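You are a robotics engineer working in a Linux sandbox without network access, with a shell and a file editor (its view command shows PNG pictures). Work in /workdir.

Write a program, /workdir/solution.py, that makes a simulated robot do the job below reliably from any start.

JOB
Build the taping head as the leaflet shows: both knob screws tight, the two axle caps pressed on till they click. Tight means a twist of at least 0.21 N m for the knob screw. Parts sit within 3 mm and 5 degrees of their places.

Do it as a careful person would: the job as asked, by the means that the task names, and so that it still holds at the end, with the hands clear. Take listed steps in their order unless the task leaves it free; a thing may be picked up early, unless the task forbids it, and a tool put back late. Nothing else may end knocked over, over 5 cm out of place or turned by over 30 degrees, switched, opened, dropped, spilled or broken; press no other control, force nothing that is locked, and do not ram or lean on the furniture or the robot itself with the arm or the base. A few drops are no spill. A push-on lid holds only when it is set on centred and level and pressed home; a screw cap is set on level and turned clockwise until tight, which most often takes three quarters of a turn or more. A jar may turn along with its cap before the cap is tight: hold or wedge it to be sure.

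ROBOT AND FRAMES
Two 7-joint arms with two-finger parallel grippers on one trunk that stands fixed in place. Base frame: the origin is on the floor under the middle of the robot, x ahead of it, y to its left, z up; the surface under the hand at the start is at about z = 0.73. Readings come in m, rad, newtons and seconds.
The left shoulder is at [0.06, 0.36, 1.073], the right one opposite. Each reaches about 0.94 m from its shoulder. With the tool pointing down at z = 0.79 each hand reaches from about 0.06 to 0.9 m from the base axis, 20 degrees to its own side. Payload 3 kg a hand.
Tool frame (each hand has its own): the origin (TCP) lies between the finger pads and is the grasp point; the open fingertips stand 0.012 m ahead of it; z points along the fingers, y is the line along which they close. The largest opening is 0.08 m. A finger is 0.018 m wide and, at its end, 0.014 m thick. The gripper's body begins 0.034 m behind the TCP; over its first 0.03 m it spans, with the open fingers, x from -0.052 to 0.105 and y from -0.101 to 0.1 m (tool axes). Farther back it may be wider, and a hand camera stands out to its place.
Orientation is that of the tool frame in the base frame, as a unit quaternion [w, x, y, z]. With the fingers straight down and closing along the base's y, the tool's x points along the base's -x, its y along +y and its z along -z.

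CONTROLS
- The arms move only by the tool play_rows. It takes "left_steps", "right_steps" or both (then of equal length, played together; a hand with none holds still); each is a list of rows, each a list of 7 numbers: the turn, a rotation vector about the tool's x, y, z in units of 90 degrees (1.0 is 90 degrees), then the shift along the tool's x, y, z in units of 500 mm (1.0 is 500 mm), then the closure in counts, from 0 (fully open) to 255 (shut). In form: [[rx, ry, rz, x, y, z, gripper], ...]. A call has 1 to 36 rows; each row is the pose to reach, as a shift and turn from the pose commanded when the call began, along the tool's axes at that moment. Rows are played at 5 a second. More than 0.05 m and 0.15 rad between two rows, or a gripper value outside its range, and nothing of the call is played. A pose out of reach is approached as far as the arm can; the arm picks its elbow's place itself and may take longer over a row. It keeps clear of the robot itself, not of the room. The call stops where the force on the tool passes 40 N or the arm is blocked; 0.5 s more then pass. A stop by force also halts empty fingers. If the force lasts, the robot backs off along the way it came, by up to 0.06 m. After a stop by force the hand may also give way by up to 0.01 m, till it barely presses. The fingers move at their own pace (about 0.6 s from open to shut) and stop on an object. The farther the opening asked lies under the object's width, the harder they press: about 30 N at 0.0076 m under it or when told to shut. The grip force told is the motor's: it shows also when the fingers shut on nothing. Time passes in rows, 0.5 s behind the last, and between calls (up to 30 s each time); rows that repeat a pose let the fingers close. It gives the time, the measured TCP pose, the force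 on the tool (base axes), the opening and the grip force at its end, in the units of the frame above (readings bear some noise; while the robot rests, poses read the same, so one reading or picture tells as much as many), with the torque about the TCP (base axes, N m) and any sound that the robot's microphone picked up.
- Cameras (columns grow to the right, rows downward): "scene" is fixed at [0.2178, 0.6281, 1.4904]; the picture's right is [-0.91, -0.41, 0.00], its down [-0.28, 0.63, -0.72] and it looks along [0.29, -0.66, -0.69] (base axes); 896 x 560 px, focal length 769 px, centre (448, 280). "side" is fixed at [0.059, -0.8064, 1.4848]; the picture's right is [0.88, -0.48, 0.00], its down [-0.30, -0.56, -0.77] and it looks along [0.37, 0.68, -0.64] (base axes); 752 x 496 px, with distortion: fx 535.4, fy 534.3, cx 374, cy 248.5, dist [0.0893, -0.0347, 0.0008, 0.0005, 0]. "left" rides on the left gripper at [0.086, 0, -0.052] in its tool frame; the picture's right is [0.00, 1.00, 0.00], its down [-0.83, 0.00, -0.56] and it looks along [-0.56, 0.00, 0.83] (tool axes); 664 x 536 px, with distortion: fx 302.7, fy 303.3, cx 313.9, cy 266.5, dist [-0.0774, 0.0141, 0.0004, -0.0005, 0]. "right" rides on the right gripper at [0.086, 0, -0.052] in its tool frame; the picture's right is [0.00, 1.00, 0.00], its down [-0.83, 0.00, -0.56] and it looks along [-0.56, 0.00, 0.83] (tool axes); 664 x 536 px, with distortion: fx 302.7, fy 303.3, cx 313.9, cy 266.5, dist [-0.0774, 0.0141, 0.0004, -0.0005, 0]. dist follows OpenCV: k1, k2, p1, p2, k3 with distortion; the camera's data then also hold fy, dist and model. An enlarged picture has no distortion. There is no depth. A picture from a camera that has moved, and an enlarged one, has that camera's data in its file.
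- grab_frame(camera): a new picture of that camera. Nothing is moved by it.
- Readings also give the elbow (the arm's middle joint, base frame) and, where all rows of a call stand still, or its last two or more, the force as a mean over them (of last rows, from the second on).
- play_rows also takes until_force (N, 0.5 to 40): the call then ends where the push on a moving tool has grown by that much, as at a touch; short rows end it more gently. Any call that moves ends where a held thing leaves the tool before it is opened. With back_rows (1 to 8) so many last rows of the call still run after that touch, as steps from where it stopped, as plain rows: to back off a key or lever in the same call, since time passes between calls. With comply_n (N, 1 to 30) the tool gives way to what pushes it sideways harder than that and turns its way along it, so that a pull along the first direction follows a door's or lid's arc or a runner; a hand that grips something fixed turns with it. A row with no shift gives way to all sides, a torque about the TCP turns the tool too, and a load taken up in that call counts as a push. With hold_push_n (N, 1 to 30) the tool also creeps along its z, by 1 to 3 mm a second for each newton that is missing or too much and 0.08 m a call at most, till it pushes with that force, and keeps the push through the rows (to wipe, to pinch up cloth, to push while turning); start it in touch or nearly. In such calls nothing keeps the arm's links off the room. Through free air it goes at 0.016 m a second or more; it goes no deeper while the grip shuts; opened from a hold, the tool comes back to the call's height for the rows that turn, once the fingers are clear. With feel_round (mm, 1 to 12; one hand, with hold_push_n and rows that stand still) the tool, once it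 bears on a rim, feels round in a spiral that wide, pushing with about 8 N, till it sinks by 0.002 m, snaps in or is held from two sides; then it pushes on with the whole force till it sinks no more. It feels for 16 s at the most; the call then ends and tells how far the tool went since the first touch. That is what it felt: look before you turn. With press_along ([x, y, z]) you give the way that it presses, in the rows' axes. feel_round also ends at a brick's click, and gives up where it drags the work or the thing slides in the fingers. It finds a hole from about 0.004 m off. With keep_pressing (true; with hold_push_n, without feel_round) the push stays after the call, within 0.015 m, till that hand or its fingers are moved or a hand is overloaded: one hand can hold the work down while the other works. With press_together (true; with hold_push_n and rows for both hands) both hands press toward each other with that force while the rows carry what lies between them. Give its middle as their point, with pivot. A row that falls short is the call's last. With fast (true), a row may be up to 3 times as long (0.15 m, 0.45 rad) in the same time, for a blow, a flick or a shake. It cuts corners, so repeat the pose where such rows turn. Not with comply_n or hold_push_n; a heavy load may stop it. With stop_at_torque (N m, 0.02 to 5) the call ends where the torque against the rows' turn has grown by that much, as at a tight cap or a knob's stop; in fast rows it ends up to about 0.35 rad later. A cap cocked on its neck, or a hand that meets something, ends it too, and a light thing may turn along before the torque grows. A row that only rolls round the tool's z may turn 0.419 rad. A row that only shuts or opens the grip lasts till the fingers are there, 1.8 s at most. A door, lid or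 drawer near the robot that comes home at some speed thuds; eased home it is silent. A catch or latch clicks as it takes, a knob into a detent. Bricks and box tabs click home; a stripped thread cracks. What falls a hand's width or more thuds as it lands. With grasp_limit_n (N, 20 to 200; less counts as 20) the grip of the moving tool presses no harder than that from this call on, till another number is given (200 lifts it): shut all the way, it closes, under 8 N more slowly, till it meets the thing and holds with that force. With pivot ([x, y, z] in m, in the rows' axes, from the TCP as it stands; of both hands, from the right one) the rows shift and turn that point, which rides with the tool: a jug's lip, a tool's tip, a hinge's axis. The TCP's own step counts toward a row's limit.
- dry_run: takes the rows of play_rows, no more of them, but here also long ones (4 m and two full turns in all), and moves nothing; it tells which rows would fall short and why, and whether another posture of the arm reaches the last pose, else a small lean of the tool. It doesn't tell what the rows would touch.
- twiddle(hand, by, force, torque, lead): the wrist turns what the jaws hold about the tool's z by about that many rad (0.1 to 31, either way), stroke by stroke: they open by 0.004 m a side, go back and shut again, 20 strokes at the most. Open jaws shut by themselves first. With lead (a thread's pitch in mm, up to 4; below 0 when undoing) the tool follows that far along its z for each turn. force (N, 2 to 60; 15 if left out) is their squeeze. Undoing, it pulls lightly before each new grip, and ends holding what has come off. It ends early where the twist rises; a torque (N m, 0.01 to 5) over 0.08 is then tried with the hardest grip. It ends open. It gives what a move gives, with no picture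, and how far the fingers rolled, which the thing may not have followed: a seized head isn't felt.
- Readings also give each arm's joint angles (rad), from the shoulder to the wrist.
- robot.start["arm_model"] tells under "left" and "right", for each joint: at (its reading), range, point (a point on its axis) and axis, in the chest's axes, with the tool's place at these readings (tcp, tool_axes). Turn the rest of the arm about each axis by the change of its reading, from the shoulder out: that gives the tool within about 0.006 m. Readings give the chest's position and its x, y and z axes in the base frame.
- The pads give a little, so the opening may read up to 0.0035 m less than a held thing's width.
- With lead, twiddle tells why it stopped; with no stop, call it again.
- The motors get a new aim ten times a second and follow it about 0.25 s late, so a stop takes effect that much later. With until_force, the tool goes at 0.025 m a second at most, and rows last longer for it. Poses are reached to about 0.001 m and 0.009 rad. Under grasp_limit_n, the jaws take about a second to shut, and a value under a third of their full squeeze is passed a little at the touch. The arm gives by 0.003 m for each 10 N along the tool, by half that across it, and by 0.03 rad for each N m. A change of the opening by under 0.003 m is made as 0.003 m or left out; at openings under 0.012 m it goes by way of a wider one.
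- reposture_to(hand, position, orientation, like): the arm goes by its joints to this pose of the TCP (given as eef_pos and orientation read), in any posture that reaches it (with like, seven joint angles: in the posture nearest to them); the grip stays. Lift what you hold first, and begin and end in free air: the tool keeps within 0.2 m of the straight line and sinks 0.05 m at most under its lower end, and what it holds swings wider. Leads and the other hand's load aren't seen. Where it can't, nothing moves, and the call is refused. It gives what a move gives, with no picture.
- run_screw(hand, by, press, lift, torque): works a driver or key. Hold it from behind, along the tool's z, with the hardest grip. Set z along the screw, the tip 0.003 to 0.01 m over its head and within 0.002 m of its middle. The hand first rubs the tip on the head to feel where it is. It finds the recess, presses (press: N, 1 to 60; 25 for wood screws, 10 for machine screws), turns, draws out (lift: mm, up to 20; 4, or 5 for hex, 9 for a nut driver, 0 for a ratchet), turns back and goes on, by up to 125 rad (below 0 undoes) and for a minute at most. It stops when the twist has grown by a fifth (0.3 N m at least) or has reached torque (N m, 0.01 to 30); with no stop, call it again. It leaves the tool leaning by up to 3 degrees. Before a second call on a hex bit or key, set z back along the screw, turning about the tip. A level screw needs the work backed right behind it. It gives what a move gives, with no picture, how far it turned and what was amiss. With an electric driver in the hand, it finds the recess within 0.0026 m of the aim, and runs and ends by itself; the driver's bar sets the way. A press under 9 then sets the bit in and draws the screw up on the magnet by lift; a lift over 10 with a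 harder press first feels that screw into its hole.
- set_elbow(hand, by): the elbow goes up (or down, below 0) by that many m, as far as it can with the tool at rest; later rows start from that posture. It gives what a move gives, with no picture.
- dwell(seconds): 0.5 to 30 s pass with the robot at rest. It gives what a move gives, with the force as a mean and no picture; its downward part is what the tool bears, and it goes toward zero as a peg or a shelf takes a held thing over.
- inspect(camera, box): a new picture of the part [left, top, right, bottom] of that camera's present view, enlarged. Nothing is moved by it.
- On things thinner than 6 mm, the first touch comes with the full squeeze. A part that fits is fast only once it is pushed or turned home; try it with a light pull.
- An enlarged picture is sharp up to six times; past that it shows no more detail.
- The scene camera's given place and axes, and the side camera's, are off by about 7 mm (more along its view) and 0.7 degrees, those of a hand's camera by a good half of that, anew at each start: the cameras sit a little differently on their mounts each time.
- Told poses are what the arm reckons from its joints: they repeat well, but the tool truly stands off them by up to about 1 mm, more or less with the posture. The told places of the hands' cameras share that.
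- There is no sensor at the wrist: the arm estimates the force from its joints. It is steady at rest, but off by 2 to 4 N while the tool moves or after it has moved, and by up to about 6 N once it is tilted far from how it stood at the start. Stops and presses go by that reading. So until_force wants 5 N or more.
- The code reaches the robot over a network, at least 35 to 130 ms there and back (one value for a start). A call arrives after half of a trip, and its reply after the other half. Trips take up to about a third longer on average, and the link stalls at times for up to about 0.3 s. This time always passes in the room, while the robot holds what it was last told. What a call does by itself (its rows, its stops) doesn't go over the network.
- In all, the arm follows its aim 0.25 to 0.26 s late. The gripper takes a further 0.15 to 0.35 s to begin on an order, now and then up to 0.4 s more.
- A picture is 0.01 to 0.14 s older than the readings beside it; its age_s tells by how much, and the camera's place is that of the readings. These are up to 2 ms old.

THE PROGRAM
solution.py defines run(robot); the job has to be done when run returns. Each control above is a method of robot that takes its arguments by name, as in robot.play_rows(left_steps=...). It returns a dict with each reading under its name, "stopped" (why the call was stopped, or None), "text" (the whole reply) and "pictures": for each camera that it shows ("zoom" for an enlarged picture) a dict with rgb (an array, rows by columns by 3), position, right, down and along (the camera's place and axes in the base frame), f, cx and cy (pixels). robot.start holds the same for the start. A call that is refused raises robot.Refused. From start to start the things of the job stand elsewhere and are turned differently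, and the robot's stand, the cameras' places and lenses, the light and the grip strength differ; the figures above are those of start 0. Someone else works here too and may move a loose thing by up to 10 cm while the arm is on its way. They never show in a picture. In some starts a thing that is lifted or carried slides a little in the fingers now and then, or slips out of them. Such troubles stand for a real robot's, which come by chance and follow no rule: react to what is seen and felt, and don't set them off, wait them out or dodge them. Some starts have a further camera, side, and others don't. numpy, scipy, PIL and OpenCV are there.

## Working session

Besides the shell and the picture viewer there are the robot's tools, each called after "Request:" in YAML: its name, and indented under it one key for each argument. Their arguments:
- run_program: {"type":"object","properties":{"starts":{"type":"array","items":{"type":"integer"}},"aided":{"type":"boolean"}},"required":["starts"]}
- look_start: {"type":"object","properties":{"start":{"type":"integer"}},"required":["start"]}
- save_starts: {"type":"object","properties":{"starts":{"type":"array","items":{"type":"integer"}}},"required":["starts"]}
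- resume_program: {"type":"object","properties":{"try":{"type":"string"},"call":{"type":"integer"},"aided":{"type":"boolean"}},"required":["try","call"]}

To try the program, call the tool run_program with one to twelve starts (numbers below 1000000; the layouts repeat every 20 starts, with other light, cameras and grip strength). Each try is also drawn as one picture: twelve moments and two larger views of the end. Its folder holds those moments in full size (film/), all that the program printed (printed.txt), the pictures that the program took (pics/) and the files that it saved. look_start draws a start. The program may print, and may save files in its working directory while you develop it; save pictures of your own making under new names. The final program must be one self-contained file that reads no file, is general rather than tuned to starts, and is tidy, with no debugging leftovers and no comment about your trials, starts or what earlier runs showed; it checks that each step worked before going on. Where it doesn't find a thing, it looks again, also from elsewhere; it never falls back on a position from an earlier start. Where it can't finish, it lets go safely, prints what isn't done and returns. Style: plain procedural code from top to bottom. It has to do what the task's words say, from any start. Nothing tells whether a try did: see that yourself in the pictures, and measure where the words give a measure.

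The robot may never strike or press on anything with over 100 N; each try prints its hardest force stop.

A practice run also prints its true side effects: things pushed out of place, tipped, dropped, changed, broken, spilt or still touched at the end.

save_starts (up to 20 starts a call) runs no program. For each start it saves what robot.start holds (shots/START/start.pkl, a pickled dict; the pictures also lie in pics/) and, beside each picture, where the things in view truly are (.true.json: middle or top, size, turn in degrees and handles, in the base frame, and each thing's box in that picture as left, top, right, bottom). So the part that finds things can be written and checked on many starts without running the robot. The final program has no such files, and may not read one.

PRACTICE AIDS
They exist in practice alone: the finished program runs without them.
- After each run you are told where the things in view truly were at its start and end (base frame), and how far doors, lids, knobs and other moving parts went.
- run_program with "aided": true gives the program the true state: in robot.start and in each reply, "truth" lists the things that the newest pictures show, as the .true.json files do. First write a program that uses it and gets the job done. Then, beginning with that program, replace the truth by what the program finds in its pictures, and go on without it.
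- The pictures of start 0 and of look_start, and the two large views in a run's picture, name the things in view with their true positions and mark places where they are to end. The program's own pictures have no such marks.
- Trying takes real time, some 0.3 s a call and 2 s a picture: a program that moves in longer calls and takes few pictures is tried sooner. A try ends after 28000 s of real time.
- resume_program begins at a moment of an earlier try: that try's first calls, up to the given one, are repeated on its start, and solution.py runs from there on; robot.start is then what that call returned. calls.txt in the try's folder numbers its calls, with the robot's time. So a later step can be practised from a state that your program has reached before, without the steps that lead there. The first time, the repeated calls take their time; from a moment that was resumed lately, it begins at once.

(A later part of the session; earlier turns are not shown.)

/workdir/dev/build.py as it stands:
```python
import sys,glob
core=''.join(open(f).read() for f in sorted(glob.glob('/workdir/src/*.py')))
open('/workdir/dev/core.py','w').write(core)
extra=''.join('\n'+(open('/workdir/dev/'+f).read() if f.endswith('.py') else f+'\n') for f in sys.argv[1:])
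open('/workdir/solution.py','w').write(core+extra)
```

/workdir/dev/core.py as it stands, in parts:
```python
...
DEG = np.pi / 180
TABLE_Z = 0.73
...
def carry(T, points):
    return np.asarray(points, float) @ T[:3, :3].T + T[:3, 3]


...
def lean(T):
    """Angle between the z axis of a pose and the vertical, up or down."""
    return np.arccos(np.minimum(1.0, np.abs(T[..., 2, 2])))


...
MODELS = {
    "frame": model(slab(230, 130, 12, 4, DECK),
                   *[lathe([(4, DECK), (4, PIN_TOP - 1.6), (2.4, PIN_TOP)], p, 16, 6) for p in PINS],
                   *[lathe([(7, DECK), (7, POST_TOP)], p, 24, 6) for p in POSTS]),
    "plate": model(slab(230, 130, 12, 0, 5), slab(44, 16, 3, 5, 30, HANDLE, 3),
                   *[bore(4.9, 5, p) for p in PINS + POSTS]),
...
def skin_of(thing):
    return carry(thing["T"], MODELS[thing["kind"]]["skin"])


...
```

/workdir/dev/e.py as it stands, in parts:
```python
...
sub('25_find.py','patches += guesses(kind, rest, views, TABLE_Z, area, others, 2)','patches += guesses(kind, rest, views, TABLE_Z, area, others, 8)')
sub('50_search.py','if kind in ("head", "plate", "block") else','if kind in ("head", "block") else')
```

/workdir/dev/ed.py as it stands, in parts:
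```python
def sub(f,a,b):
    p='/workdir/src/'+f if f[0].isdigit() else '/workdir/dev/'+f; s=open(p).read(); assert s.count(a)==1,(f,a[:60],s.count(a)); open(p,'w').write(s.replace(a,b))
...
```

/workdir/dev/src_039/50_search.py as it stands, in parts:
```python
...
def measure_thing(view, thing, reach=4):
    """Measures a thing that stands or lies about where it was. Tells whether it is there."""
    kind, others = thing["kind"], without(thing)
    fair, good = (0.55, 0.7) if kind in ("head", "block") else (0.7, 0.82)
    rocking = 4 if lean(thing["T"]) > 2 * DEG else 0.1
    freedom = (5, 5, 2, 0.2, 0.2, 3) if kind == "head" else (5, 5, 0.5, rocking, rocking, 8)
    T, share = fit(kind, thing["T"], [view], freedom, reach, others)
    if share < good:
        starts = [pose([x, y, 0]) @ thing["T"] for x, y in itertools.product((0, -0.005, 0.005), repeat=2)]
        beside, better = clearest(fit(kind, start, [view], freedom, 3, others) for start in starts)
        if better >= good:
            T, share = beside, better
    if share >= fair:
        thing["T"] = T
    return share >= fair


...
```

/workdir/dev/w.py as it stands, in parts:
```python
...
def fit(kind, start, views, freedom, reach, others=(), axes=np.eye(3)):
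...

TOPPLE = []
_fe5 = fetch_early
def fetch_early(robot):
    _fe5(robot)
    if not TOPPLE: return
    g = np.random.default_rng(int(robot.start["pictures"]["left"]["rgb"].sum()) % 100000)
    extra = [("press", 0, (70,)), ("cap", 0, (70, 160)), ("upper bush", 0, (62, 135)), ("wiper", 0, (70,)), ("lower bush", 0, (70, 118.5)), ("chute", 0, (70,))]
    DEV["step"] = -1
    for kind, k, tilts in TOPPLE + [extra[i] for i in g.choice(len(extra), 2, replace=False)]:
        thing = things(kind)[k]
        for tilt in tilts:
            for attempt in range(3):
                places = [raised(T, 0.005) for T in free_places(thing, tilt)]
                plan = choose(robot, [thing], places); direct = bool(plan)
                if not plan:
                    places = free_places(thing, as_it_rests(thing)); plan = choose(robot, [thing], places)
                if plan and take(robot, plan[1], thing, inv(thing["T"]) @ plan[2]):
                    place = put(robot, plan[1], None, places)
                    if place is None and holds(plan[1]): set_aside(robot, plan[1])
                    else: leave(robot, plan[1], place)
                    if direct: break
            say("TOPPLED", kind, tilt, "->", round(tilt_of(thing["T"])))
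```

View /workdir/dev/v.png

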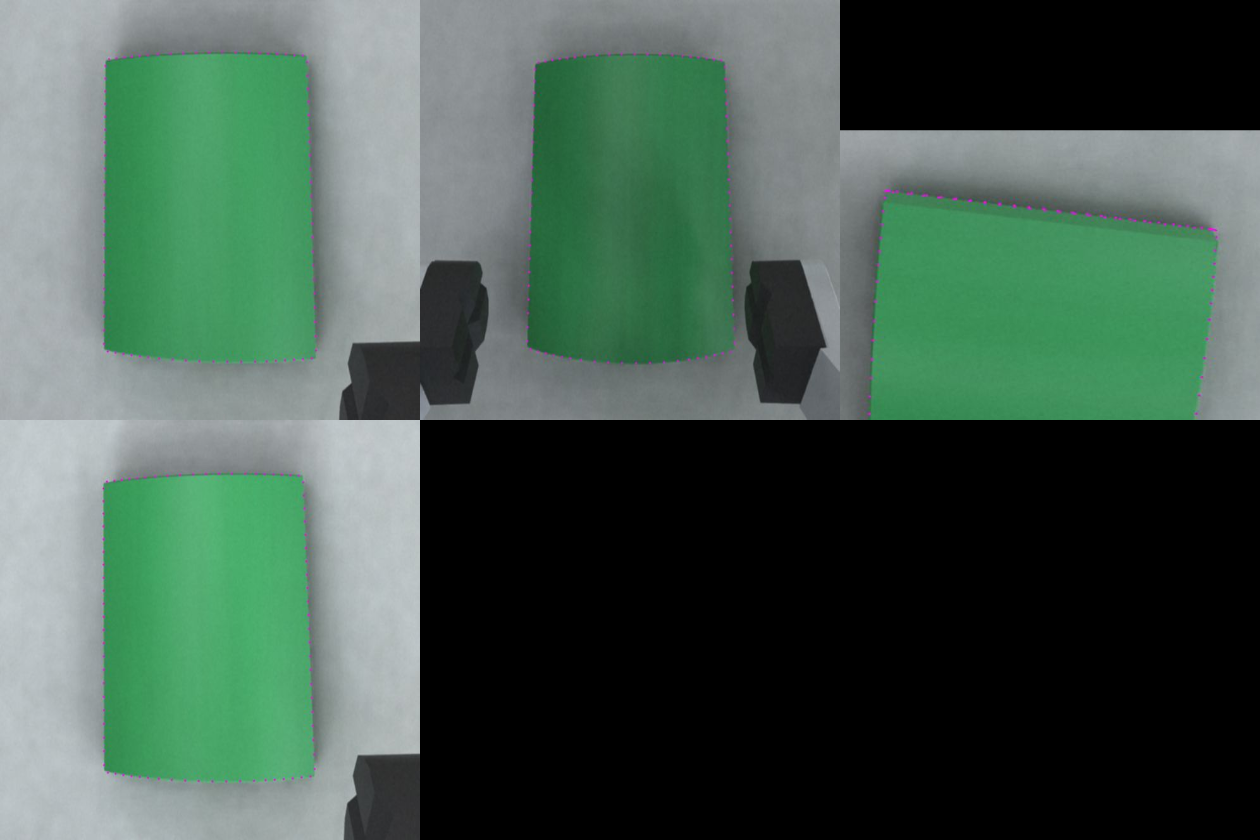

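```bash
cd /workdir/dev; cat > e62.py <<'EOF'
from ed import *
sub('50_search.py','''    rocking = 4 if lean(thing["T"]) > 2 * DEG else 0.1
    freedom = (5, 5, 2, 0.2, 0.2, 3) if kind == "head" else (5, 5, 0.5, rocking, rocking, 8)
    T, share = fit(kind, thing["T"], [view], freedom, reach, others)
''','''    floor = min(TABLE_Z - 0.002, skin_of(thing)[:, 2].min())
    for rocking in (4, 0.1) if lean(thing["T"]) > 2 * DEG else (0.1,):
        freedom = (5, 5, 2, 0.2, 0.2, 3) if kind == "head" else (5, 5, 0.5, rocking, rocking, 8)
        T, share = fit(kind, thing["T"], [view], freedom, reach, others)
        if carry(T, MODELS[kind]["skin"])[:, 2].min() > floor:
            break
''')
sub('w.py','''g.choice(len(extra), 2, replace=False)]''','''g.choice(len(extra), EXTRA, replace=False)]''')
sub('w.py','''TOPPLE = []
''','''TOPPLE = []
EXTRA = 2
''')
EOF
python e62.py; sed -n 100,190p ../src/20_vision.py; sed -n 160,233p ../src/25_find.py
```

```text
def visible_edges(kind, T, view, others):
    shape = MODELS[kind]
    edges = shape["edges"]
    eye = carry(inv(T), camera(view)[:3, 3])
    rays = eye - edges[:, :3]
    front_a, front_b = (edges[:, 6:9] * rays).sum(1) > 0, (edges[:, 9:12] * rays).sum(1) > 0
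    keep = (front_a != front_b) | (front_a & front_b & (edges[:, 12] != SMOOTH))
    edges, rays = edges[keep], unit(rays[keep])
    lifted = edges[:, :3] + 0.004 * rays * (edges[:, 12:] == BORE)
    keep = ~behind(lifted, eye, shape["planes"])
    keep[keep] = ~covered(carry(T, lifted[keep]), view, others)
    return edges[keep]


def find_edges(view, points, directions, reach):
    """Searches the picture across model edges.

    Gives, for each point, the direction in space across its edge, how far that
    way the picture's edge lies, its strength, and the size of a pixel there.
    """
    C = camera(view)
    uv = project(view, points)
    along = unit(project(view, points + 1e-4 * directions) - uv)
    across = along[:, ::-1] * [1, -1]
    normal = unit(np.cross(points - C[:3, 3], directions))
    gain = ((project(view, points + 1e-4 * normal) - uv) * across).sum(1) / 1e-4
    span = max(1.5, reach * np.median(np.abs(gain)))
    steps = np.arange(-np.ceil(1.5 * span) - 1, np.ceil(1.5 * span) + 1.1, 0.5)
    line = uv[:, None] + steps[None, :, None] * across[:, None]
    profile = sum(cv2.remap(view["image"], (line + k * along[:, None]).astype(np.float32), None,
                            cv2.INTER_LINEAR, borderMode=cv2.BORDER_REPLICATE) for k in (-1.5, 0, 1.5)) / 3
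    slope = norm(profile[:, 2:] - profile[:, :-2])
    before, here, after, steps = slope[:, :-2], slope[:, 1:-1], slope[:, 2:], steps[2:-2]
    peaks = (here >= after) & (here > before) & (here > view["faint"])
    merit = peaks * np.sqrt(here) * np.exp(-0.5 * (steps / span) ** 2)
    best = np.arange(len(points)), merit.argmax(1)
    bend = np.minimum(before[best] - 2 * here[best] + after[best], -1e-6)
    shift = steps[best[1]] + 0.5 * np.clip(0.5 * (before[best] - after[best]) / bend, -1, 1)
    return normal, shift / gain, here[best] * peaks[best] / view["faint"], 1 / np.abs(gain)


def measure(T, edges, views, reach):
    """find_edges over several views, with the points in front."""
    found = []
    for view, e in zip(views, edges):
        if len(e):
            points = carry(T, e[:, :3])
            found.append((points, *find_edges(view, points, e[:, 3:6] @ T[:3, :3].T, reach)))
    return [np.concatenate(column) for column in zip(*found)]


def support(kind, T, views, others=()):
    """Share of the model's visible edge points that the pictures show; a few points count for little."""
    edges = [visible_edges(kind, T, view, others) for view in views]
    count = sum(len(e) for e in edges)
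    if not count:
        return 0.0
    _, _, offset, strength, pixel = measure(T, edges, views, 0.4 * MM)
    return np.sum((strength > 0) & (np.abs(offset) < np.maximum(0.5 * MM, 0.9 * pixel))) / max(count, 35)


def fit(kind, start, views, freedom, reach, others=(), axes=np.eye(3)):
    """Pose that lays the model's edges on the pictures', and its support.

    freedom: how far the pose may stray from the start, along and about the
    axes, in mm and degrees. reach: how far off the edges are first sought, in mm.
    """
    freedom = np.asarray(freedom, float) * np.repeat([MM, DEG], 3)
    pivot = pose(carry(start, MODELS[kind]["middle"]), axes)
    x, T = np.zeros(6), start
    for reach in np.geomspace(reach, 0.5, int(2.5 * np.log(reach / 0.5)) + 2) * MM:
        edges = [visible_edges(kind, T, view, others) for view in views]
        if sum(len(e) for e in edges) < 8:
            return T, 0.0
        points, normal, offset, strength, pixel = measure(T, edges, views, reach)
        arms = points - carry(T, MODELS[kind]["middle"])
        J = np.c_[normal @ axes, np.cross(arms, normal) @ axes] * freedom
        sigma = np.maximum(0.5 * pixel, max(0.12 * MM, 0.4 * reach))
        step = np.zeros(6)
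        for _ in range(6):
            weight = np.minimum(strength / 4, 1) / (sigma ** 2 + (offset - J @ step) ** 2) / 4
            step = np.linalg.solve(J.T @ (J * weight[:, None]) + np.eye(6), J.T @ (weight * offset) - x)
        x = x + step
        T = pivot @ twist(x * freedom) @ inv(pivot) @ start
    return T, support(kind, T, views, others)


def clearest(fits):
    return max(fits, key=lambda result: result[1])
    stands = [block["T"] @ pose(np.array([*hole, BLOCK_TOP - SHANK]) * MM)
              for block in things("block") for hole in BLOCK_HOLES]
    return [T for T in stands if all(norm(screw["T"][:3, 3] - T[:3, 3]) > 0.01 for screw in things("screw"))]


def find(kind, views, others, area=TABLE_AREA, fallen=False):
    """What the views show that may be a thing of this kind, the clearest first.

    A fallen thing may rest in any way, on something else too, or lean.
    """
    rests, places, patches = RESTS[kind][:1], [(TABLE_Z, area)], []
    manners = [((8, 8, 0.15, 0.1, 0.1, 20), 6, 0)]
    if kind == "head":
        rests = [RESTS[kind][is_covered()]]
    elif fallen:
        rests, places = RESTS[kind], floors(others, area)
        patches = [(0.8, [T]) for T in block_holes() if kind == "screw"]
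        manners.append(((10, 10, 10, 20, 20, 20), 10, 0.2))
        for rest in LEANING_PLATE if kind == "plate" else []:
            patches += guesses(kind, rest, views, TABLE_Z, area, others, 8)
    for rest, (level, area) in itertools.product(rests, places):
        patches += guesses(kind, rest, views, level, area, others, 12 if level == TABLE_Z else 2)
    found = []
    for (match, starts), (freedom, reach, handicap) in itertools.product(patches, manners):
        near = best_views(views, carry(starts[0], MODELS[kind]["middle"]))
        T, share = clearest(fit(kind, start, near, freedom, reach, others) for start in starts)
        found.append({"kind": kind, "T": T, "share": share, "score": share + match - handicap})
    found = [thing for thing in found if thing["share"] > 0.3 and thing["score"] > 0.7 and is_loose(thing)]
    return sorted(found, key=lambda thing: -thing["score"])


def find_easel(views):
    """The leaflet's board: the place where there is print on it and none just beside it."""
    rim = [((x, side * 206), (0, side)) for x in range(-130, 60, 20) for side in (-1, 1)]
    rim += [((-146, y), (-1, 0)) for y in range(-190, 191, 20)]
    gaps = (-45, -22, -2, 14, 30, 50)
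    points = np.array([(x + gap * dx, y + gap * dy, 0) for gap in gaps for (x, y), (dx, dy) in rim]) * MM
    signs = np.repeat([1, -1], 3 * len(rim))
    maps = [colour_map(view, "print") for view in views]
    best = np.array([0.75, 0.0, 0.0])
    for spans, count in (((0.3, 0.4, 0.5), (31, 33, 11)), ((0.025, 0.03, 0.12), (11, 13, 9))):
        xs, ys, yaws = (np.linspace(b - s, b + s, n) for b, s, n in zip(best, spans, count))
        shifts = np.array([(x, y, 0) for x in xs for y in ys])
        boards = np.concatenate([carry(resting("easel", -60, (0, 0), yaw), points) + shifts[:, None] for yaw in yaws])
        score = 0
        for view, printed in zip(views, maps):
            seen = cv2.remap(printed, project(view, boards).astype(np.float32), None, cv2.INTER_LINEAR)
            score = score + seen @ signs
        turned, shifted = divmod(score.argmax(), len(shifts))
        best = np.r_[shifts[shifted, :2], yaws[turned]]
    T, share = fit("easel", resting("easel", -60, best[:2], best[2]), views, (8, 8, 1, 0.1, 0.1, 3), 10)
    return [{"kind": "easel", "T": T}] if share > 0.3 else []


def calibrate(hand, frame, views):
    """Finds how the camera sits on the hand from several views of the frame. Gives the misfit."""
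    marks = np.array([(*p, z) for p in PINS + POSTS for z in (DECK, PIN_TOP)]) * MM
    fits = max(([fit("frame", frame["T"] @ pose(rotation=turn("z", flip)), [view], (10, 10, 10, 3, 3, 3), 12)
                 for view in views] for flip in (0, np.pi)), key=lambda found: sum(share for _, share in found))
    seen = [(view, project(view, carry(T, marks))) for view, (T, share) in zip(views, fits) if share > 0.65]
    if len(seen) < 4:
        return np.inf
    start = clearest(fits)[0]

    def misfit(x):
        ARMS[hand]["mount"], frame["T"] = CAMERA_ON_TOOL @ twist(x[:6]), start @ twist(x[6:])
        points = carry(frame["T"], marks)
        errors = [(project(view, points) - uv) * norm(points - camera(view)[:3, 3])[:, None] / view["K"][0, 0]
                  for view, uv in seen]
        level = [2 * (frame["T"][2, 3] - TABLE_Z), *(0.6 * frame["T"][:2, 2])]
        return np.r_[np.ravel(errors), level, 0.15 * x[:3], 0.06 * x[3:6]] / MM

    errors = misfit(least_squares(misfit, np.zeros(12), x_scale=MM).x)
    return np.sqrt(np.mean(errors[:-9] ** 2)) * MM
```

```bash
cd /workdir/dev; python build.py w.py 'MAX_CALLS=2400; TOPPLE=[("chute",0,(70,))]; EXTRA=0; FOOT_DROPS=4'; tail -1 ../solution.py
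```

```text
MAX_CALLS=2400; TOPPLE=[("chute",0,(70,))]; EXTRA=0; FOOT_DROPS=4
```

Request:
run_program:
  starts: [161,163,177,175,179,173,166,170,167,178]
  aided: true

```text
start 161: the program ran to its end; ended at 1783 s after 1023 calls; force stops 0; side effects: none; picture: runs/042_start161/film.png
truly, at the start (base frame, m): head frame middle [0.442, -0.011, 0.778], turned 91.0 degrees; spacer sleeve middle [0.423, 0.381, 0.764], turned -168.0 degrees; spacer sleeve middle [0.567, 0.071, 0.764], turned 18.0 degrees; guide roller middle [0.554, 0.25, 0.763], turned 62.0 degrees; guide roller middle [0.603, -0.039, 0.763], turned -14.0 degrees; guide roller middle [0.703, 0.214, 0.763], turned 39.0 degrees; wiper roller middle [0.454, 0.325, 0.763], turned -173.0 degrees; press roller middle [0.478, 0.174, 0.758], turned 20.0 degrees; flanged bush middle [0.337, 0.025, 0.739], turned 26.0 degrees; flanged bush middle [0.367, 0.151, 0.739], turned -102.0 degrees; tape chute middle [0.348, 0.257, 0.763], turned 26.0 degrees; cover plate middle [0.376, -0.314, 0.746], turned -92.0 degrees; knob screw middle [0.542, -0.243, 0.74], turned -42.0 degrees; knob screw middle [0.575, -0.201, 0.74], turned -151.0 degrees; axle cap middle [0.599, 0.014, 0.738], turned 147.0 degrees; axle cap middle [0.461, -0.163, 0.738], turned -30.0 degrees
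truly, at the end (base frame, m): head frame middle [0.442, -0.01, 0.778], turned 91.0 degrees; spacer sleeve middle [0.391, 0.087, 0.777], turned 143.0 degrees; spacer sleeve middle [0.492, -0.107, 0.777], turned -65.0 degrees; guide roller middle [0.402, -0.099, 0.776], turned 18.0 degrees; guide roller middle [0.449, -0.066, 0.776], turned 156.0 degrees; guide roller middle [0.398, -0.023, 0.776], turned 18.0 degrees; wiper roller middle [0.477, 0.083, 0.776], turned 156.0 degrees; press roller middle [0.43, 0.033, 0.777], turned 56.0 degrees; flanged bush middle [0.43, 0.033, 0.752], turned 102.0 degrees; flanged bush middle [0.43, 0.033, 0.801], turned -96.0 degrees; tape chute middle [0.486, -0.011, 0.776], turned 91.0 degrees; cover plate middle [0.442, -0.01, 0.826], turned 91.0 degrees; knob screw middle [0.492, -0.107, 0.821], turned -76.0 degrees; knob screw middle [0.391, 0.087, 0.821], turned 91.0 degrees; axle cap middle [0.695, -0.15, 0.738], turned 14.0 degrees; axle cap middle [0.461, -0.163, 0.738], turned -30.0 degrees
Stopped: the axle cap was not found again.
Not fitted: axle cap, axle cap

start 163: the program ran to its end; ended at 2009 s after 1268 calls; force stops 0; side effects: none; picture: runs/042_start163/film.png
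truly, at the start (base frame, m): head frame middle [0.65, -0.05, 0.778], turned -90.0 degrees; spacer sleeve middle [0.782, 0.264, 0.764], turned -68.0 degrees; spacer sleeve middle [0.728, 0.175, 0.764], turned 151.0 degrees; guide roller middle [0.639, 0.257, 0.763], turned 127.0 degrees; guide roller middle [0.534, 0.052, 0.763], turned -9.0 degrees; guide roller middle [0.581, 0.185, 0.763], turned -4.0 degrees; wiper roller middle [0.576, 0.109, 0.763], turned -162.0 degrees; press roller middle [0.553, 0.272, 0.758], turned -41.0 degrees; flanged bush middle [0.711, 0.392, 0.739], turned 153.0 degrees; flanged bush middle [0.63, 0.207, 0.739], turned -94.0 degrees; tape chute middle [0.68, 0.105, 0.763], turned 10.0 degrees; cover plate middle [0.601, -0.327, 0.746], turned -90.0 degrees; knob screw middle [0.537, -0.046, 0.74], turned 179.0 degrees; knob screw middle [0.745, -0.118, 0.74], turned -90.0 degrees; axle cap middle [0.829, -0.217, 0.738], turned -50.0 degrees; axle cap middle [0.502, -0.315, 0.738], turned -44.0 degrees
truly, at the end (base frame, m): head frame middle [0.65, -0.05, 0.778], turned -90.0 degrees; spacer sleeve middle [0.698, -0.148, 0.777], turned -73.0 degrees; spacer sleeve middle [0.602, 0.047, 0.777], turned 127.0 degrees; guide roller middle [0.692, 0.038, 0.776], turned 91.0 degrees; guide roller middle [0.644, 0.006, 0.776], turned -145.0 degrees; guide roller middle [0.694, -0.038, 0.776], turned -8.0 degrees; wiper roller middle [0.613, -0.142, 0.776], turned -154.0 degrees; press roller middle [0.66, -0.094, 0.777], turned -157.0 degrees; flanged bush middle [0.66, -0.094, 0.752], turned 164.0 degrees; flanged bush middle [0.66, -0.094, 0.801], turned 163.0 degrees; tape chute middle [0.606, -0.048, 0.776], turned -90.0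 degrees; cover plate middle [0.649, -0.05, 0.826], turned -90.0 degrees; knob screw middle [0.698, -0.148, 0.821], turned -35.0 degrees; knob screw middle [0.601, 0.048, 0.821], turned 41.0 degrees; axle cap middle [0.66, -0.094, 0.825], turned 38.0 degrees; axle cap middle [0.612, -0.142, 0.825], turned 133.0 degrees

start 177: the program ran to its end; ended at 1705 s after 1051 calls; force stops 1, the hardest at 40 N; side effects: none; picture: runs/042_start177/film.png
truly, at the start (base frame, m): head frame middle [0.41, -0.109, 0.778], turned -85.0 degrees; spacer sleeve middle [0.544, -0.155, 0.764], turned 12.0 degrees; spacer sleeve middle [0.504, 0.151, 0.764], turned 2.0 degrees; guide roller middle [0.247, -0.037, 0.763], turned -151.0 degrees; guide roller middle [0.32, 0.32, 0.763], turned -142.0 degrees; guide roller middle [0.263, 0.061, 0.763], turned -73.0 degrees; wiper roller middle [0.549, 0.095, 0.763], turned 50.0 degrees; press roller middle [0.463, 0.224, 0.758], turned -26.0 degrees; flanged bush middle [0.453, 0.099, 0.739], turned -143.0 degrees; flanged bush middle [0.378, 0.166, 0.739], turned -109.0 degrees; tape chute middle [0.253, -0.197, 0.763], turned -127.0 degrees; cover plate middle [0.324, -0.45, 0.746], turned 112.0 degrees; knob screw middle [0.544, -0.435, 0.74], turned 155.0 degrees; knob screw middle [0.452, -0.257, 0.74], turned 163.0 degrees; axle cap middle [0.252, -0.123, 0.738], turned 87.0 degrees; axle cap middle [0.533, -0.085, 0.738], turned 65.0 degrees
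truly, at the end (base frame, m): head frame middle [0.408, -0.111, 0.778], turned -84.0 degrees; spacer sleeve middle [0.466, -0.203, 0.777], turned 74.0 degrees; spacer sleeve middle [0.35, -0.018, 0.777], turned -18.0 degrees; guide roller middle [0.441, -0.019, 0.776], turned 163.0 degrees; guide roller middle [0.396, -0.056, 0.776], turned -108.0 degrees; guide roller middle [0.45, -0.094, 0.776], turned -113.0 degrees; wiper roller middle [0.379, -0.206, 0.776], turned -30.0 degrees; press roller middle [0.422, -0.153, 0.777], turned -28.0 degrees; flanged bush middle [0.422, -0.153, 0.752], turned -115.0 degrees; flanged bush middle [0.422, -0.153, 0.801], turned -142.0 degrees; tape chute middle [0.363, -0.114, 0.776], turned -85.0 degrees; cover plate middle [0.408, -0.111, 0.826], turned -84.0 degrees; knob screw middle [0.465, -0.203, 0.821], turned 21.0 degrees; knob screw middle [0.35, -0.018, 0.821], turned 8.0 degrees; axle cap middle [0.422, -0.153, 0.825], turned 141.0 degrees; axle cap middle [0.379, -0.206, 0.825], turned -18.0 degrees

start 175: the program ran to its end; ended at 1854 s after 1128 calls; force stops 0; side effects: none; picture: runs/042_start175/film.png
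truly, at the start (base frame, m): head frame middle [0.391, 0.03, 0.778], turned -178.0 degrees; spacer sleeve middle [0.295, 0.175, 0.764], turned 88.0 degrees; spacer sleeve middle [0.499, 0.219, 0.764], turned 91.0 degrees; guide roller middle [0.259, -0.131, 0.763], turned -91.0 degrees; guide roller middle [0.248, 0.268, 0.763], turned -49.0 degrees; guide roller middle [0.402, 0.195, 0.763], turned 103.0 degrees; wiper roller middle [0.53, 0.317, 0.763], turned 53.0 degrees; press roller middle [0.361, 0.421, 0.758], turned 136.0 degrees; flanged bush middle [0.429, -0.111, 0.739], turned 132.0 degrees; flanged bush middle [0.353, 0.147, 0.739], turned -69.0 degrees; tape chute middle [0.655, 0.266, 0.763], turned 81.0 degrees; cover plate middle [0.317, -0.286, 0.746], turned -93.0 degrees; knob screw middle [0.575, -0.31, 0.74], turned 64.0 degrees; knob screw middle [0.554, -0.268, 0.74], turned -17.0 degrees; axle cap middle [0.452, -0.16, 0.738], turned -174.0 degrees; axle cap middle [0.306, -0.134, 0.738], turned 113.0 degrees
truly, at the end (base frame, m): head frame middle [0.39, 0.03, 0.778], turned -178.0 degrees; spacer sleeve middle [0.486, 0.081, 0.777], turned 64.0 degrees; spacer sleeve middle [0.295, -0.021, 0.777], turned -174.0 degrees; guide roller middle [0.404, -0.013, 0.776], turned -65.0 degrees; guide roller middle [0.446, 0.038, 0.776], turned -36.0 degrees; guide roller middle [0.48, -0.009, 0.776], turned 87.0 degrees; wiper roller middle [0.297, 0.064, 0.776], turned -2.0 degrees; press roller middle [0.347, 0.019, 0.777], turned 68.0 degrees; flanged bush middle [0.347, 0.018, 0.752], turned 71.0 degrees; flanged bush middle [0.347, 0.019, 0.801], turned -106.0 degrees; tape chute middle [0.391, 0.075, 0.776], turned -178.0 degrees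; cover plate middle [0.391, 0.03, 0.826], turned -178.0 degrees; knob screw middle [0.294, -0.022, 0.821], turned 172.0 degrees; knob screw middle [0.487, 0.082, 0.821], turned 154.0 degrees; axle cap middle [0.567, 0.086, 0.74], turned 122.0 degrees; axle cap middle [0.347, 0.018, 0.825], turned 163.0 degrees
Stopped: no way was found to take the axle cap to its place.
Not fitted: axle cap

start 179: the program ran to its end; ended at 1026 s after 693 calls; force stops 0; side effects: none; picture: runs/042_start179/film.png
truly, at the start (base frame, m): head frame middle [0.457, -0.054, 0.778], turned -90.0 degrees; spacer sleeve middle [0.452, 0.277, 0.764], turned -85.0 degrees; spacer sleeve middle [0.304, 0.318, 0.764], turned 37.0 degrees; guide roller middle [0.362, 0.102, 0.763], turned -158.0 degrees; guide roller middle [0.485, 0.214, 0.763], turned 87.0 degrees; guide roller middle [0.513, 0.114, 0.763], turned 48.0 degrees; wiper roller middle [0.599, 0.248, 0.763], turned 113.0 degrees; press roller middle [0.525, 0.323, 0.758], turned -132.0 degrees; flanged bush middle [0.603, -0.022, 0.739], turned 28.0 degrees; flanged bush middle [0.379, 0.252, 0.739], turned -86.0 degrees; tape chute middle [0.685, 0.151, 0.763], turned 129.0 degrees; cover plate middle [0.352, -0.35, 0.746], turned -99.0 degrees; knob screw middle [0.563, -0.24, 0.74], turned 134.0 degrees; knob screw middle [0.485, -0.413, 0.74], turned -177.0 degrees; axle cap middle [0.586, -0.133, 0.738], turned 157.0 degrees; axle cap middle [0.334, -0.16, 0.738], turned 70.0 degrees
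truly, at the end (base frame, m): head frame middle [0.457, -0.054, 0.778], turned -90.0 degrees; spacer sleeve middle [0.452, 0.277, 0.764], turned -85.0 degrees; spacer sleeve middle [0.304, 0.318, 0.764], turned 37.0 degrees; guide roller middle [0.499, 0.034, 0.776], turned -171.0 degrees; guide roller middle [0.501, -0.042, 0.776], turned 66.0 degrees; guide roller middle [0.451, 0.002, 0.776], turned -52.0 degrees; wiper roller middle [0.419, -0.146, 0.776], turned 66.0 degrees; press roller middle [0.467, -0.098, 0.777], turned -134.0 degrees; flanged bush middle [0.467, -0.098, 0.752], turned -66.0 degrees; flanged bush middle [0.467, -0.098, 0.801], turned -86.0 degrees; tape chute middle [0.621, 0.066, 0.742], turned 2.0 degrees; cover plate middle [0.352, -0.35, 0.746], turned -99.0 degrees; knob screw middle [0.443, -0.66, 0.74], turned 46.0 degrees; knob screw middle [0.485, -0.413, 0.74], turned -177.0 degrees; axle cap middle [0.663, 0.395, 0.738], turned 139.0 degrees; axle cap middle [0.334, -0.16, 0.738], turned 70.0 degrees
Stopped: no way was found to take the tape chute to its place.
Not fitted: tape chute, spacer sleeve, spacer sleeve, cover plate, knob screw, knob screw, axle cap, axle cap

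start 173: the program ran to its end; ended at 339 s after 214 calls; force stops 0; side effects: none; picture: runs/042_start173/film.png
truly, at the start (base frame, m): head frame middle [0.571, 0.061, 0.778], turned -76.0 degrees; spacer sleeve middle [0.367, 0.326, 0.764], turned -62.0 degrees; spacer sleeve middle [0.608, 0.432, 0.764], turned 16.0 degrees; guide roller middle [0.348, 0.003, 0.763], turned -87.0 degrees; guide roller middle [0.405, 0.394, 0.763], turned -152.0 degrees; guide roller middle [0.449, 0.22, 0.763], turned -150.0 degrees; wiper roller middle [0.527, 0.262, 0.763], turned 136.0 degrees; press roller middle [0.429, 0.132, 0.758], turned 148.0 degrees; flanged bush middle [0.36, 0.064, 0.739], turned 159.0 degrees; flanged bush middle [0.376, 0.236, 0.739], turned -113.0 degrees; tape chute middle [0.442, 0.325, 0.763], turned 125.0 degrees; cover plate middle [0.411, -0.251, 0.746], turned 97.0 degrees; knob screw middle [0.609, -0.279, 0.74], turned -142.0 degrees; knob screw middle [0.524, -0.13, 0.74], turned 75.0 degrees; axle cap middle [0.605, -0.199, 0.738], turned -158.0 degrees; axle cap middle [0.599, -0.148, 0.738], turned -91.0 degrees
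truly, at the end (base frame, m): head frame middle [0.571, 0.061, 0.778], turned -76.0 degrees; spacer sleeve middle [0.367, 0.326, 0.764], turned -62.0 degrees; spacer sleeve middle [0.608, 0.432, 0.764], turned 16.0 degrees; guide roller middle [0.348, 0.003, 0.763], turned -87.0 degrees; guide roller middle [0.405, 0.394, 0.763], turned -152.0 degrees; guide roller middle [0.449, 0.22, 0.763], turned -150.0 degrees; wiper roller middle [0.527, 0.262, 0.763], turned 136.0 degrees; press roller middle [0.591, 0.02, 0.777], turned -122.0 degrees; flanged bush middle [0.591, 0.021, 0.752], turned -154.0 degrees; flanged bush middle [0.692, -0.074, 0.741], turned -88.0 degrees; tape chute middle [0.445, -0.039, 0.74], turned -178.0 degrees; cover plate middle [0.411, -0.251, 0.746], turned 97.0 degrees; knob screw middle [0.609, -0.279, 0.74], turned -142.0 degrees; knob screw middle [0.524, -0.13, 0.74], turned 75.0 degrees; axle cap middle [0.605, -0.199, 0.738], turned -158.0 degrees; axle cap middle [0.443, -0.546, 0.738], turned -127.0 degrees
Stopped: no way was found to take the upper flanged bush to its place.
Not fitted: upper flanged bush, guide roller, guide roller, guide roller, wiper roller, tape chute, spacer sleeve, spacer sleeve, cover plate, knob screw, knob screw, axle cap, axle cap

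start 166: the program ran to its end; ended at 1710 s after 896 calls; force stops 0; side effects: none; picture: runs/042_start166/film.png
truly, at the start (base frame, m): head frame middle [0.408, -0.049, 0.778], turned -90.0 degrees; spacer sleeve middle [0.565, -0.075, 0.764], turned -133.0 degrees; spacer sleeve middle [0.426, 0.397, 0.764], turned -134.0 degrees; guide roller middle [0.509, 0.227, 0.763], turned -2.0 degrees; guide roller middle [0.551, 0.212, 0.763], turned -93.0 degrees; guide roller middle [0.258, -0.03, 0.763], turned 103.0 degrees; wiper roller middle [0.402, 0.127, 0.763], turned 178.0 degrees; press roller middle [0.292, -0.095, 0.758], turned 174.0 degrees; flanged bush middle [0.46, 0.108, 0.739], turned 127.0 degrees; flanged bush middle [0.356, 0.239, 0.739], turned -128.0 degrees; tape chute middle [0.32, 0.127, 0.763], turned -147.0 degrees; cover plate middle [0.287, -0.312, 0.746], turned -90.0 degrees; knob screw middle [0.469, -0.443, 0.74], turned 26.0 degrees; knob screw middle [0.439, -0.191, 0.74], turned -165.0 degrees; axle cap middle [0.224, -0.167, 0.738], turned -47.0 degrees; axle cap middle [0.557, 0.0, 0.738], turned 114.0 degrees
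truly, at the end (base frame, m): head frame middle [0.407, -0.05, 0.778], turned -90.0 degrees; spacer sleeve middle [0.359, 0.048, 0.777], turned 139.0 degrees; spacer sleeve middle [0.455, -0.148, 0.777], turned 87.0 degrees; guide roller middle [0.449, 0.038, 0.776], turned -52.0 degrees; guide roller middle [0.452, -0.038, 0.776], turned -145.0 degrees; guide roller middle [0.402, 0.006, 0.776], turned 119.0 degrees; wiper roller middle [0.369, -0.142, 0.776], turned 156.0 degrees; press roller middle [0.417, -0.094, 0.777], turned -78.0 degrees; flanged bush middle [0.417, -0.094, 0.752], turned -175.0 degrees; flanged bush middle [0.417, -0.094, 0.801], turned -178.0 degrees; tape chute middle [0.363, -0.048, 0.776], turned -90.0 degrees; cover plate middle [0.407, -0.05, 0.826], turned -90.0 degrees; knob screw middle [0.455, -0.148, 0.821], turned -25.0 degrees; knob screw middle [0.359, 0.048, 0.821], turned -154.0 degrees; axle cap middle [0.417, -0.094, 0.825], turned -26.0 degrees; axle cap middle [0.557, 0.0, 0.738], turned 114.0 degrees
Stopped: no way was found to take the axle cap to its place.
Not fitted: axle cap

start 170: the program ran to its end; ended at 1817 s after 1087 calls; force stops 0; side effects: none; picture: runs/042_start170/film.png
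truly, at the start (base frame, m): head frame middle [0.423, -0.146, 0.778], turned -85.0 degrees; spacer sleeve middle [0.378, 0.161, 0.764], turned 172.0 degrees; spacer sleeve middle [0.514, 0.076, 0.764], turned 46.0 degrees; guide roller middle [0.44, 0.031, 0.763], turned 13.0 degrees; guide roller middle [0.577, -0.003, 0.763], turned 96.0 degrees; guide roller middle [0.316, 0.173, 0.763], turned 40.0 degrees; wiper roller middle [0.372, 0.027, 0.763], turned -32.0 degrees; press roller middle [0.47, 0.158, 0.758], turned 115.0 degrees; flanged bush middle [0.279, -0.158, 0.739], turned -160.0 degrees; flanged bush middle [0.312, 0.014, 0.739], turned -56.0 degrees; tape chute middle [0.496, 0.239, 0.763], turned -143.0 degrees; cover plate middle [0.346, -0.42, 0.746], turned -90.0 degrees; knob screw middle [0.551, -0.212, 0.74], turned -158.0 degrees; knob screw middle [0.488, -0.337, 0.74], turned 124.0 degrees; axle cap middle [0.615, -0.441, 0.738], turned -12.0 degrees; axle cap middle [0.603, -0.381, 0.738], turned -36.0 degrees
truly, at the end (base frame, m): head frame middle [0.422, -0.149, 0.778], turned -85.0 degrees; spacer sleeve middle [0.366, -0.056, 0.777], turned 148.0 degrees; spacer sleeve middle [0.479, -0.242, 0.777], turned -137.0 degrees; guide roller middle [0.465, -0.133, 0.776], turned 45.0 degrees; guide roller middle [0.456, -0.057, 0.776], turned 56.0 degrees; guide roller middle [0.411, -0.094, 0.776], turned -46.0 degrees; wiper roller middle [0.393, -0.244, 0.776], turned 15.0 degrees; press roller middle [0.436, -0.192, 0.777], turned 56.0 degrees; flanged bush middle [0.436, -0.192, 0.752], turned -148.0 degrees; flanged bush middle [0.436, -0.192, 0.801], turned -144.0 degrees; tape chute middle [0.378, -0.151, 0.776], turned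 -85.0 degrees; cover plate middle [0.422, -0.149, 0.826], turned -85.0 degrees; knob screw middle [0.365, -0.056, 0.821], turned -23.0 degrees; knob screw middle [0.479, -0.242, 0.821], turned 150.0 degrees; axle cap middle [0.437, -0.192, 0.825], turned -46.0 degrees; axle cap middle [0.393, -0.244, 0.825], turned -38.0 degrees

start 167: the program ran to its end; ended at 240 s after 136 calls; force stops 0; side effects: none; picture: runs/042_start167/film.png
truly, at the start (base frame, m): head frame middle [0.489, -0.042, 0.778], turned -18.0 degrees; spacer sleeve middle [0.29, 0.155, 0.764], turned 88.0 degrees; spacer sleeve middle [0.503, 0.257, 0.764], turned -4.0 degrees; guide roller middle [0.359, 0.378, 0.763], turned 115.0 degrees; guide roller middle [0.428, 0.204, 0.763], turned 111.0 degrees; guide roller middle [0.342, 0.195, 0.763], turned 99.0 degrees; wiper roller middle [0.573, 0.281, 0.763], turned 48.0 degrees; press roller middle [0.557, 0.115, 0.758], turned 25.0 degrees; flanged bush middle [0.321, -0.072, 0.739], turned -65.0 degrees; flanged bush middle [0.333, 0.144, 0.739], turned -88.0 degrees; tape chute middle [0.403, 0.129, 0.763], turned 129.0 degrees; cover plate middle [0.383, -0.408, 0.746], turned 104.0 degrees; knob screw middle [0.593, -0.286, 0.74], turned 136.0 degrees; knob screw middle [0.591, -0.381, 0.74], turned -160.0 degrees; axle cap middle [0.584, -0.203, 0.738], turned -63.0 degrees; axle cap middle [0.323, -0.177, 0.738], turned 113.0 degrees
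truly, at the end (base frame, m): head frame middle [0.489, -0.042, 0.778], turned -18.0 degrees; spacer sleeve middle [0.29, 0.155, 0.764], turned 88.0 degrees; spacer sleeve middle [0.503, 0.257, 0.764], turned -4.0 degrees; guide roller middle [0.359, 0.378, 0.763], turned 115.0 degrees; guide roller middle [0.428, 0.204, 0.763], turned 111.0 degrees; guide roller middle [0.342, 0.195, 0.763], turned 99.0 degrees; wiper roller middle [0.573, 0.281, 0.763], turned 48.0 degrees; press roller middle [0.557, 0.115, 0.758], turned 25.0 degrees; flanged bush middle [0.664, -0.106, 0.745], turned -141.0 degrees; flanged bush middle [0.333, 0.144, 0.739], turned -88.0 degrees; tape chute middle [0.309, 0.013, 0.74], turned 151.0 degrees; cover plate middle [0.383, -0.408, 0.746], turned 104.0 degrees; knob screw middle [0.593, -0.286, 0.74], turned 136.0 degrees; knob screw middle [0.591, -0.381, 0.74], turned -160.0 degrees; axle cap middle [0.584, -0.203, 0.738], turned -63.0 degrees; axle cap middle [0.323, -0.177, 0.738], turned 113.0 degrees
Stopped: no way was found to take the lower flanged bush to its place.
Not fitted: lower flanged bush, press roller, upper flanged bush, guide roller, guide roller, guide roller, wiper roller, tape chute, spacer sleeve, spacer sleeve, cover plate, knob screw, knob screw, axle cap, axle cap

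start 178: the program ran to its end; ended at 480 s after 343 calls; force stops 0; side effects: none; picture: runs/042_start178/film.png
truly, at the start (base frame, m): head frame middle [0.521, 0.011, 0.778], turned 179.0 degrees; spacer sleeve middle [0.655, 0.215, 0.764], turned -77.0 degrees; spacer sleeve middle [0.497, 0.221, 0.764], turned 78.0 degrees; guide roller middle [0.518, 0.394, 0.763], turned -115.0 degrees; guide roller middle [0.488, 0.142, 0.763], turned 0.0 degrees; guide roller middle [0.341, 0.187, 0.763], turned 168.0 degrees; wiper roller middle [0.618, 0.354, 0.763], turned -123.0 degrees; press roller middle [0.44, 0.506, 0.758], turned -63.0 degrees; flanged bush middle [0.403, 0.238, 0.739], turned -68.0 degrees; flanged bush middle [0.498, 0.313, 0.739], turned -89.0 degrees; tape chute middle [0.555, 0.304, 0.763], turned 116.0 degrees; cover plate middle [0.404, -0.249, 0.746], turned -89.0 degrees; knob screw middle [0.675, -0.196, 0.74], turned 38.0 degrees; knob screw middle [0.512, -0.129, 0.74], turned 158.0 degrees; axle cap middle [0.344, -0.084, 0.738], turned 22.0 degrees; axle cap middle [0.721, -0.136, 0.738], turned -95.0 degrees
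truly, at the end (base frame, m): head frame middle [0.521, 0.011, 0.778], turned 179.0 degrees; spacer sleeve middle [0.655, 0.215, 0.764], turned -77.0 degrees; spacer sleeve middle [0.497, 0.221, 0.764], turned 78.0 degrees; guide roller middle [0.609, -0.032, 0.776], turned -150.0 degrees; guide roller middle [0.533, -0.034, 0.776], turned -3.0 degrees; guide roller middle [0.577, 0.016, 0.776], turned 168.0 degrees; wiper roller middle [0.429, 0.049, 0.776], turned -161.0 degrees; press roller middle [0.477, 0.001, 0.777], turned -145.0 degrees; flanged bush middle [0.477, 0.001, 0.752], turned -142.0 degrees; flanged bush middle [0.477, 0.001, 0.801], turned -32.0 degrees; tape chute middle [0.689, 0.028, 0.741], turned 6.0 degrees; cover plate middle [0.404, -0.249, 0.746], turned -89.0 degrees; knob screw middle [0.675, -0.196, 0.74], turned 38.0 degrees; knob screw middle [0.512, -0.129, 0.74], turned 158.0 degrees; axle cap middle [0.344, -0.084, 0.738], turned 22.0 degrees; axle cap middle [0.721, -0.136, 0.738], turned -95.0 degrees
Stopped: no way was found to take the tape chute to its place.
Not fitted: tape chute, spacer sleeve, spacer sleeve, cover plate, knob screw, knob screw, axle cap, axle cap
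```

```bash
cd /workdir; wc -l src/*; ls dev | head -100; ls runs | tail -15
```

```text
  287 src/10_base.py
  190 src/20_vision.py
  233 src/25_find.py
  253 src/30_motion.py
  264 src/40_plan.py
  192 src/50_search.py
  282 src/60_handle.py
  145 src/70_job.py
 1846 total
a.png
a.txt
b.png
b.txt
build.py
c.png
cal6.pkl
cal6b.pkl
cal_21.pkl
cal_22.pkl
cal_23.pkl
cal_24.pkl
cal_25.pkl
cal_26.pkl
cal_27.pkl
cal_28.pkl
cal_29.pkl
cal_30.pkl
cal_31.pkl
cal_32.pkl
cal_33.pkl
cal_34.pkl
cal_35.pkl
cal_36.pkl
cal_37.pkl
cal_38.pkl
cal_39.pkl
cal_40.pkl
camchk.py
core.py
e.py
e1.py
e2.py
e3.py
e4.py
e5.py
e6.py
e60.py
e61.py
e62.py
e7.py
ed.py
g1.py
g2.py
g3.py
g4.py
g5.py
g6.py
h.py
leaf.png
leaf_s.png
lg.sh
lib0.py
lp.py
m0.png
m1.png
m12.png
m16.png
m4.png
m8.png
m_025_start114.png
m_025_start116.png
m_025_start118.png
m_026_start126.png
m_026_start135.png
m_035_start153.png
mont.py
ov.py
reach.py
s171.pkl
show.py
show2.py
sol_036.py
solution_018.py
src_036
src_039
src_v0
stitch.py
sum.py
sweep.py
t1.py
t10.py
t11.py
t12.py
t13.py
t14.py
t15.py
t16.py
t17.py
t18.py
t2.py
t20.py
t21.py
t22.py
t23.py
t24.py
t25.py
t26.py
t27.py
t28.py
041_start175
041_start177
041_start180
041_start182
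042_start161
042_start163
042_start166
042_start167
042_start170
042_start173
042_start175
042_start177
042_start178
042_start179
x135
```

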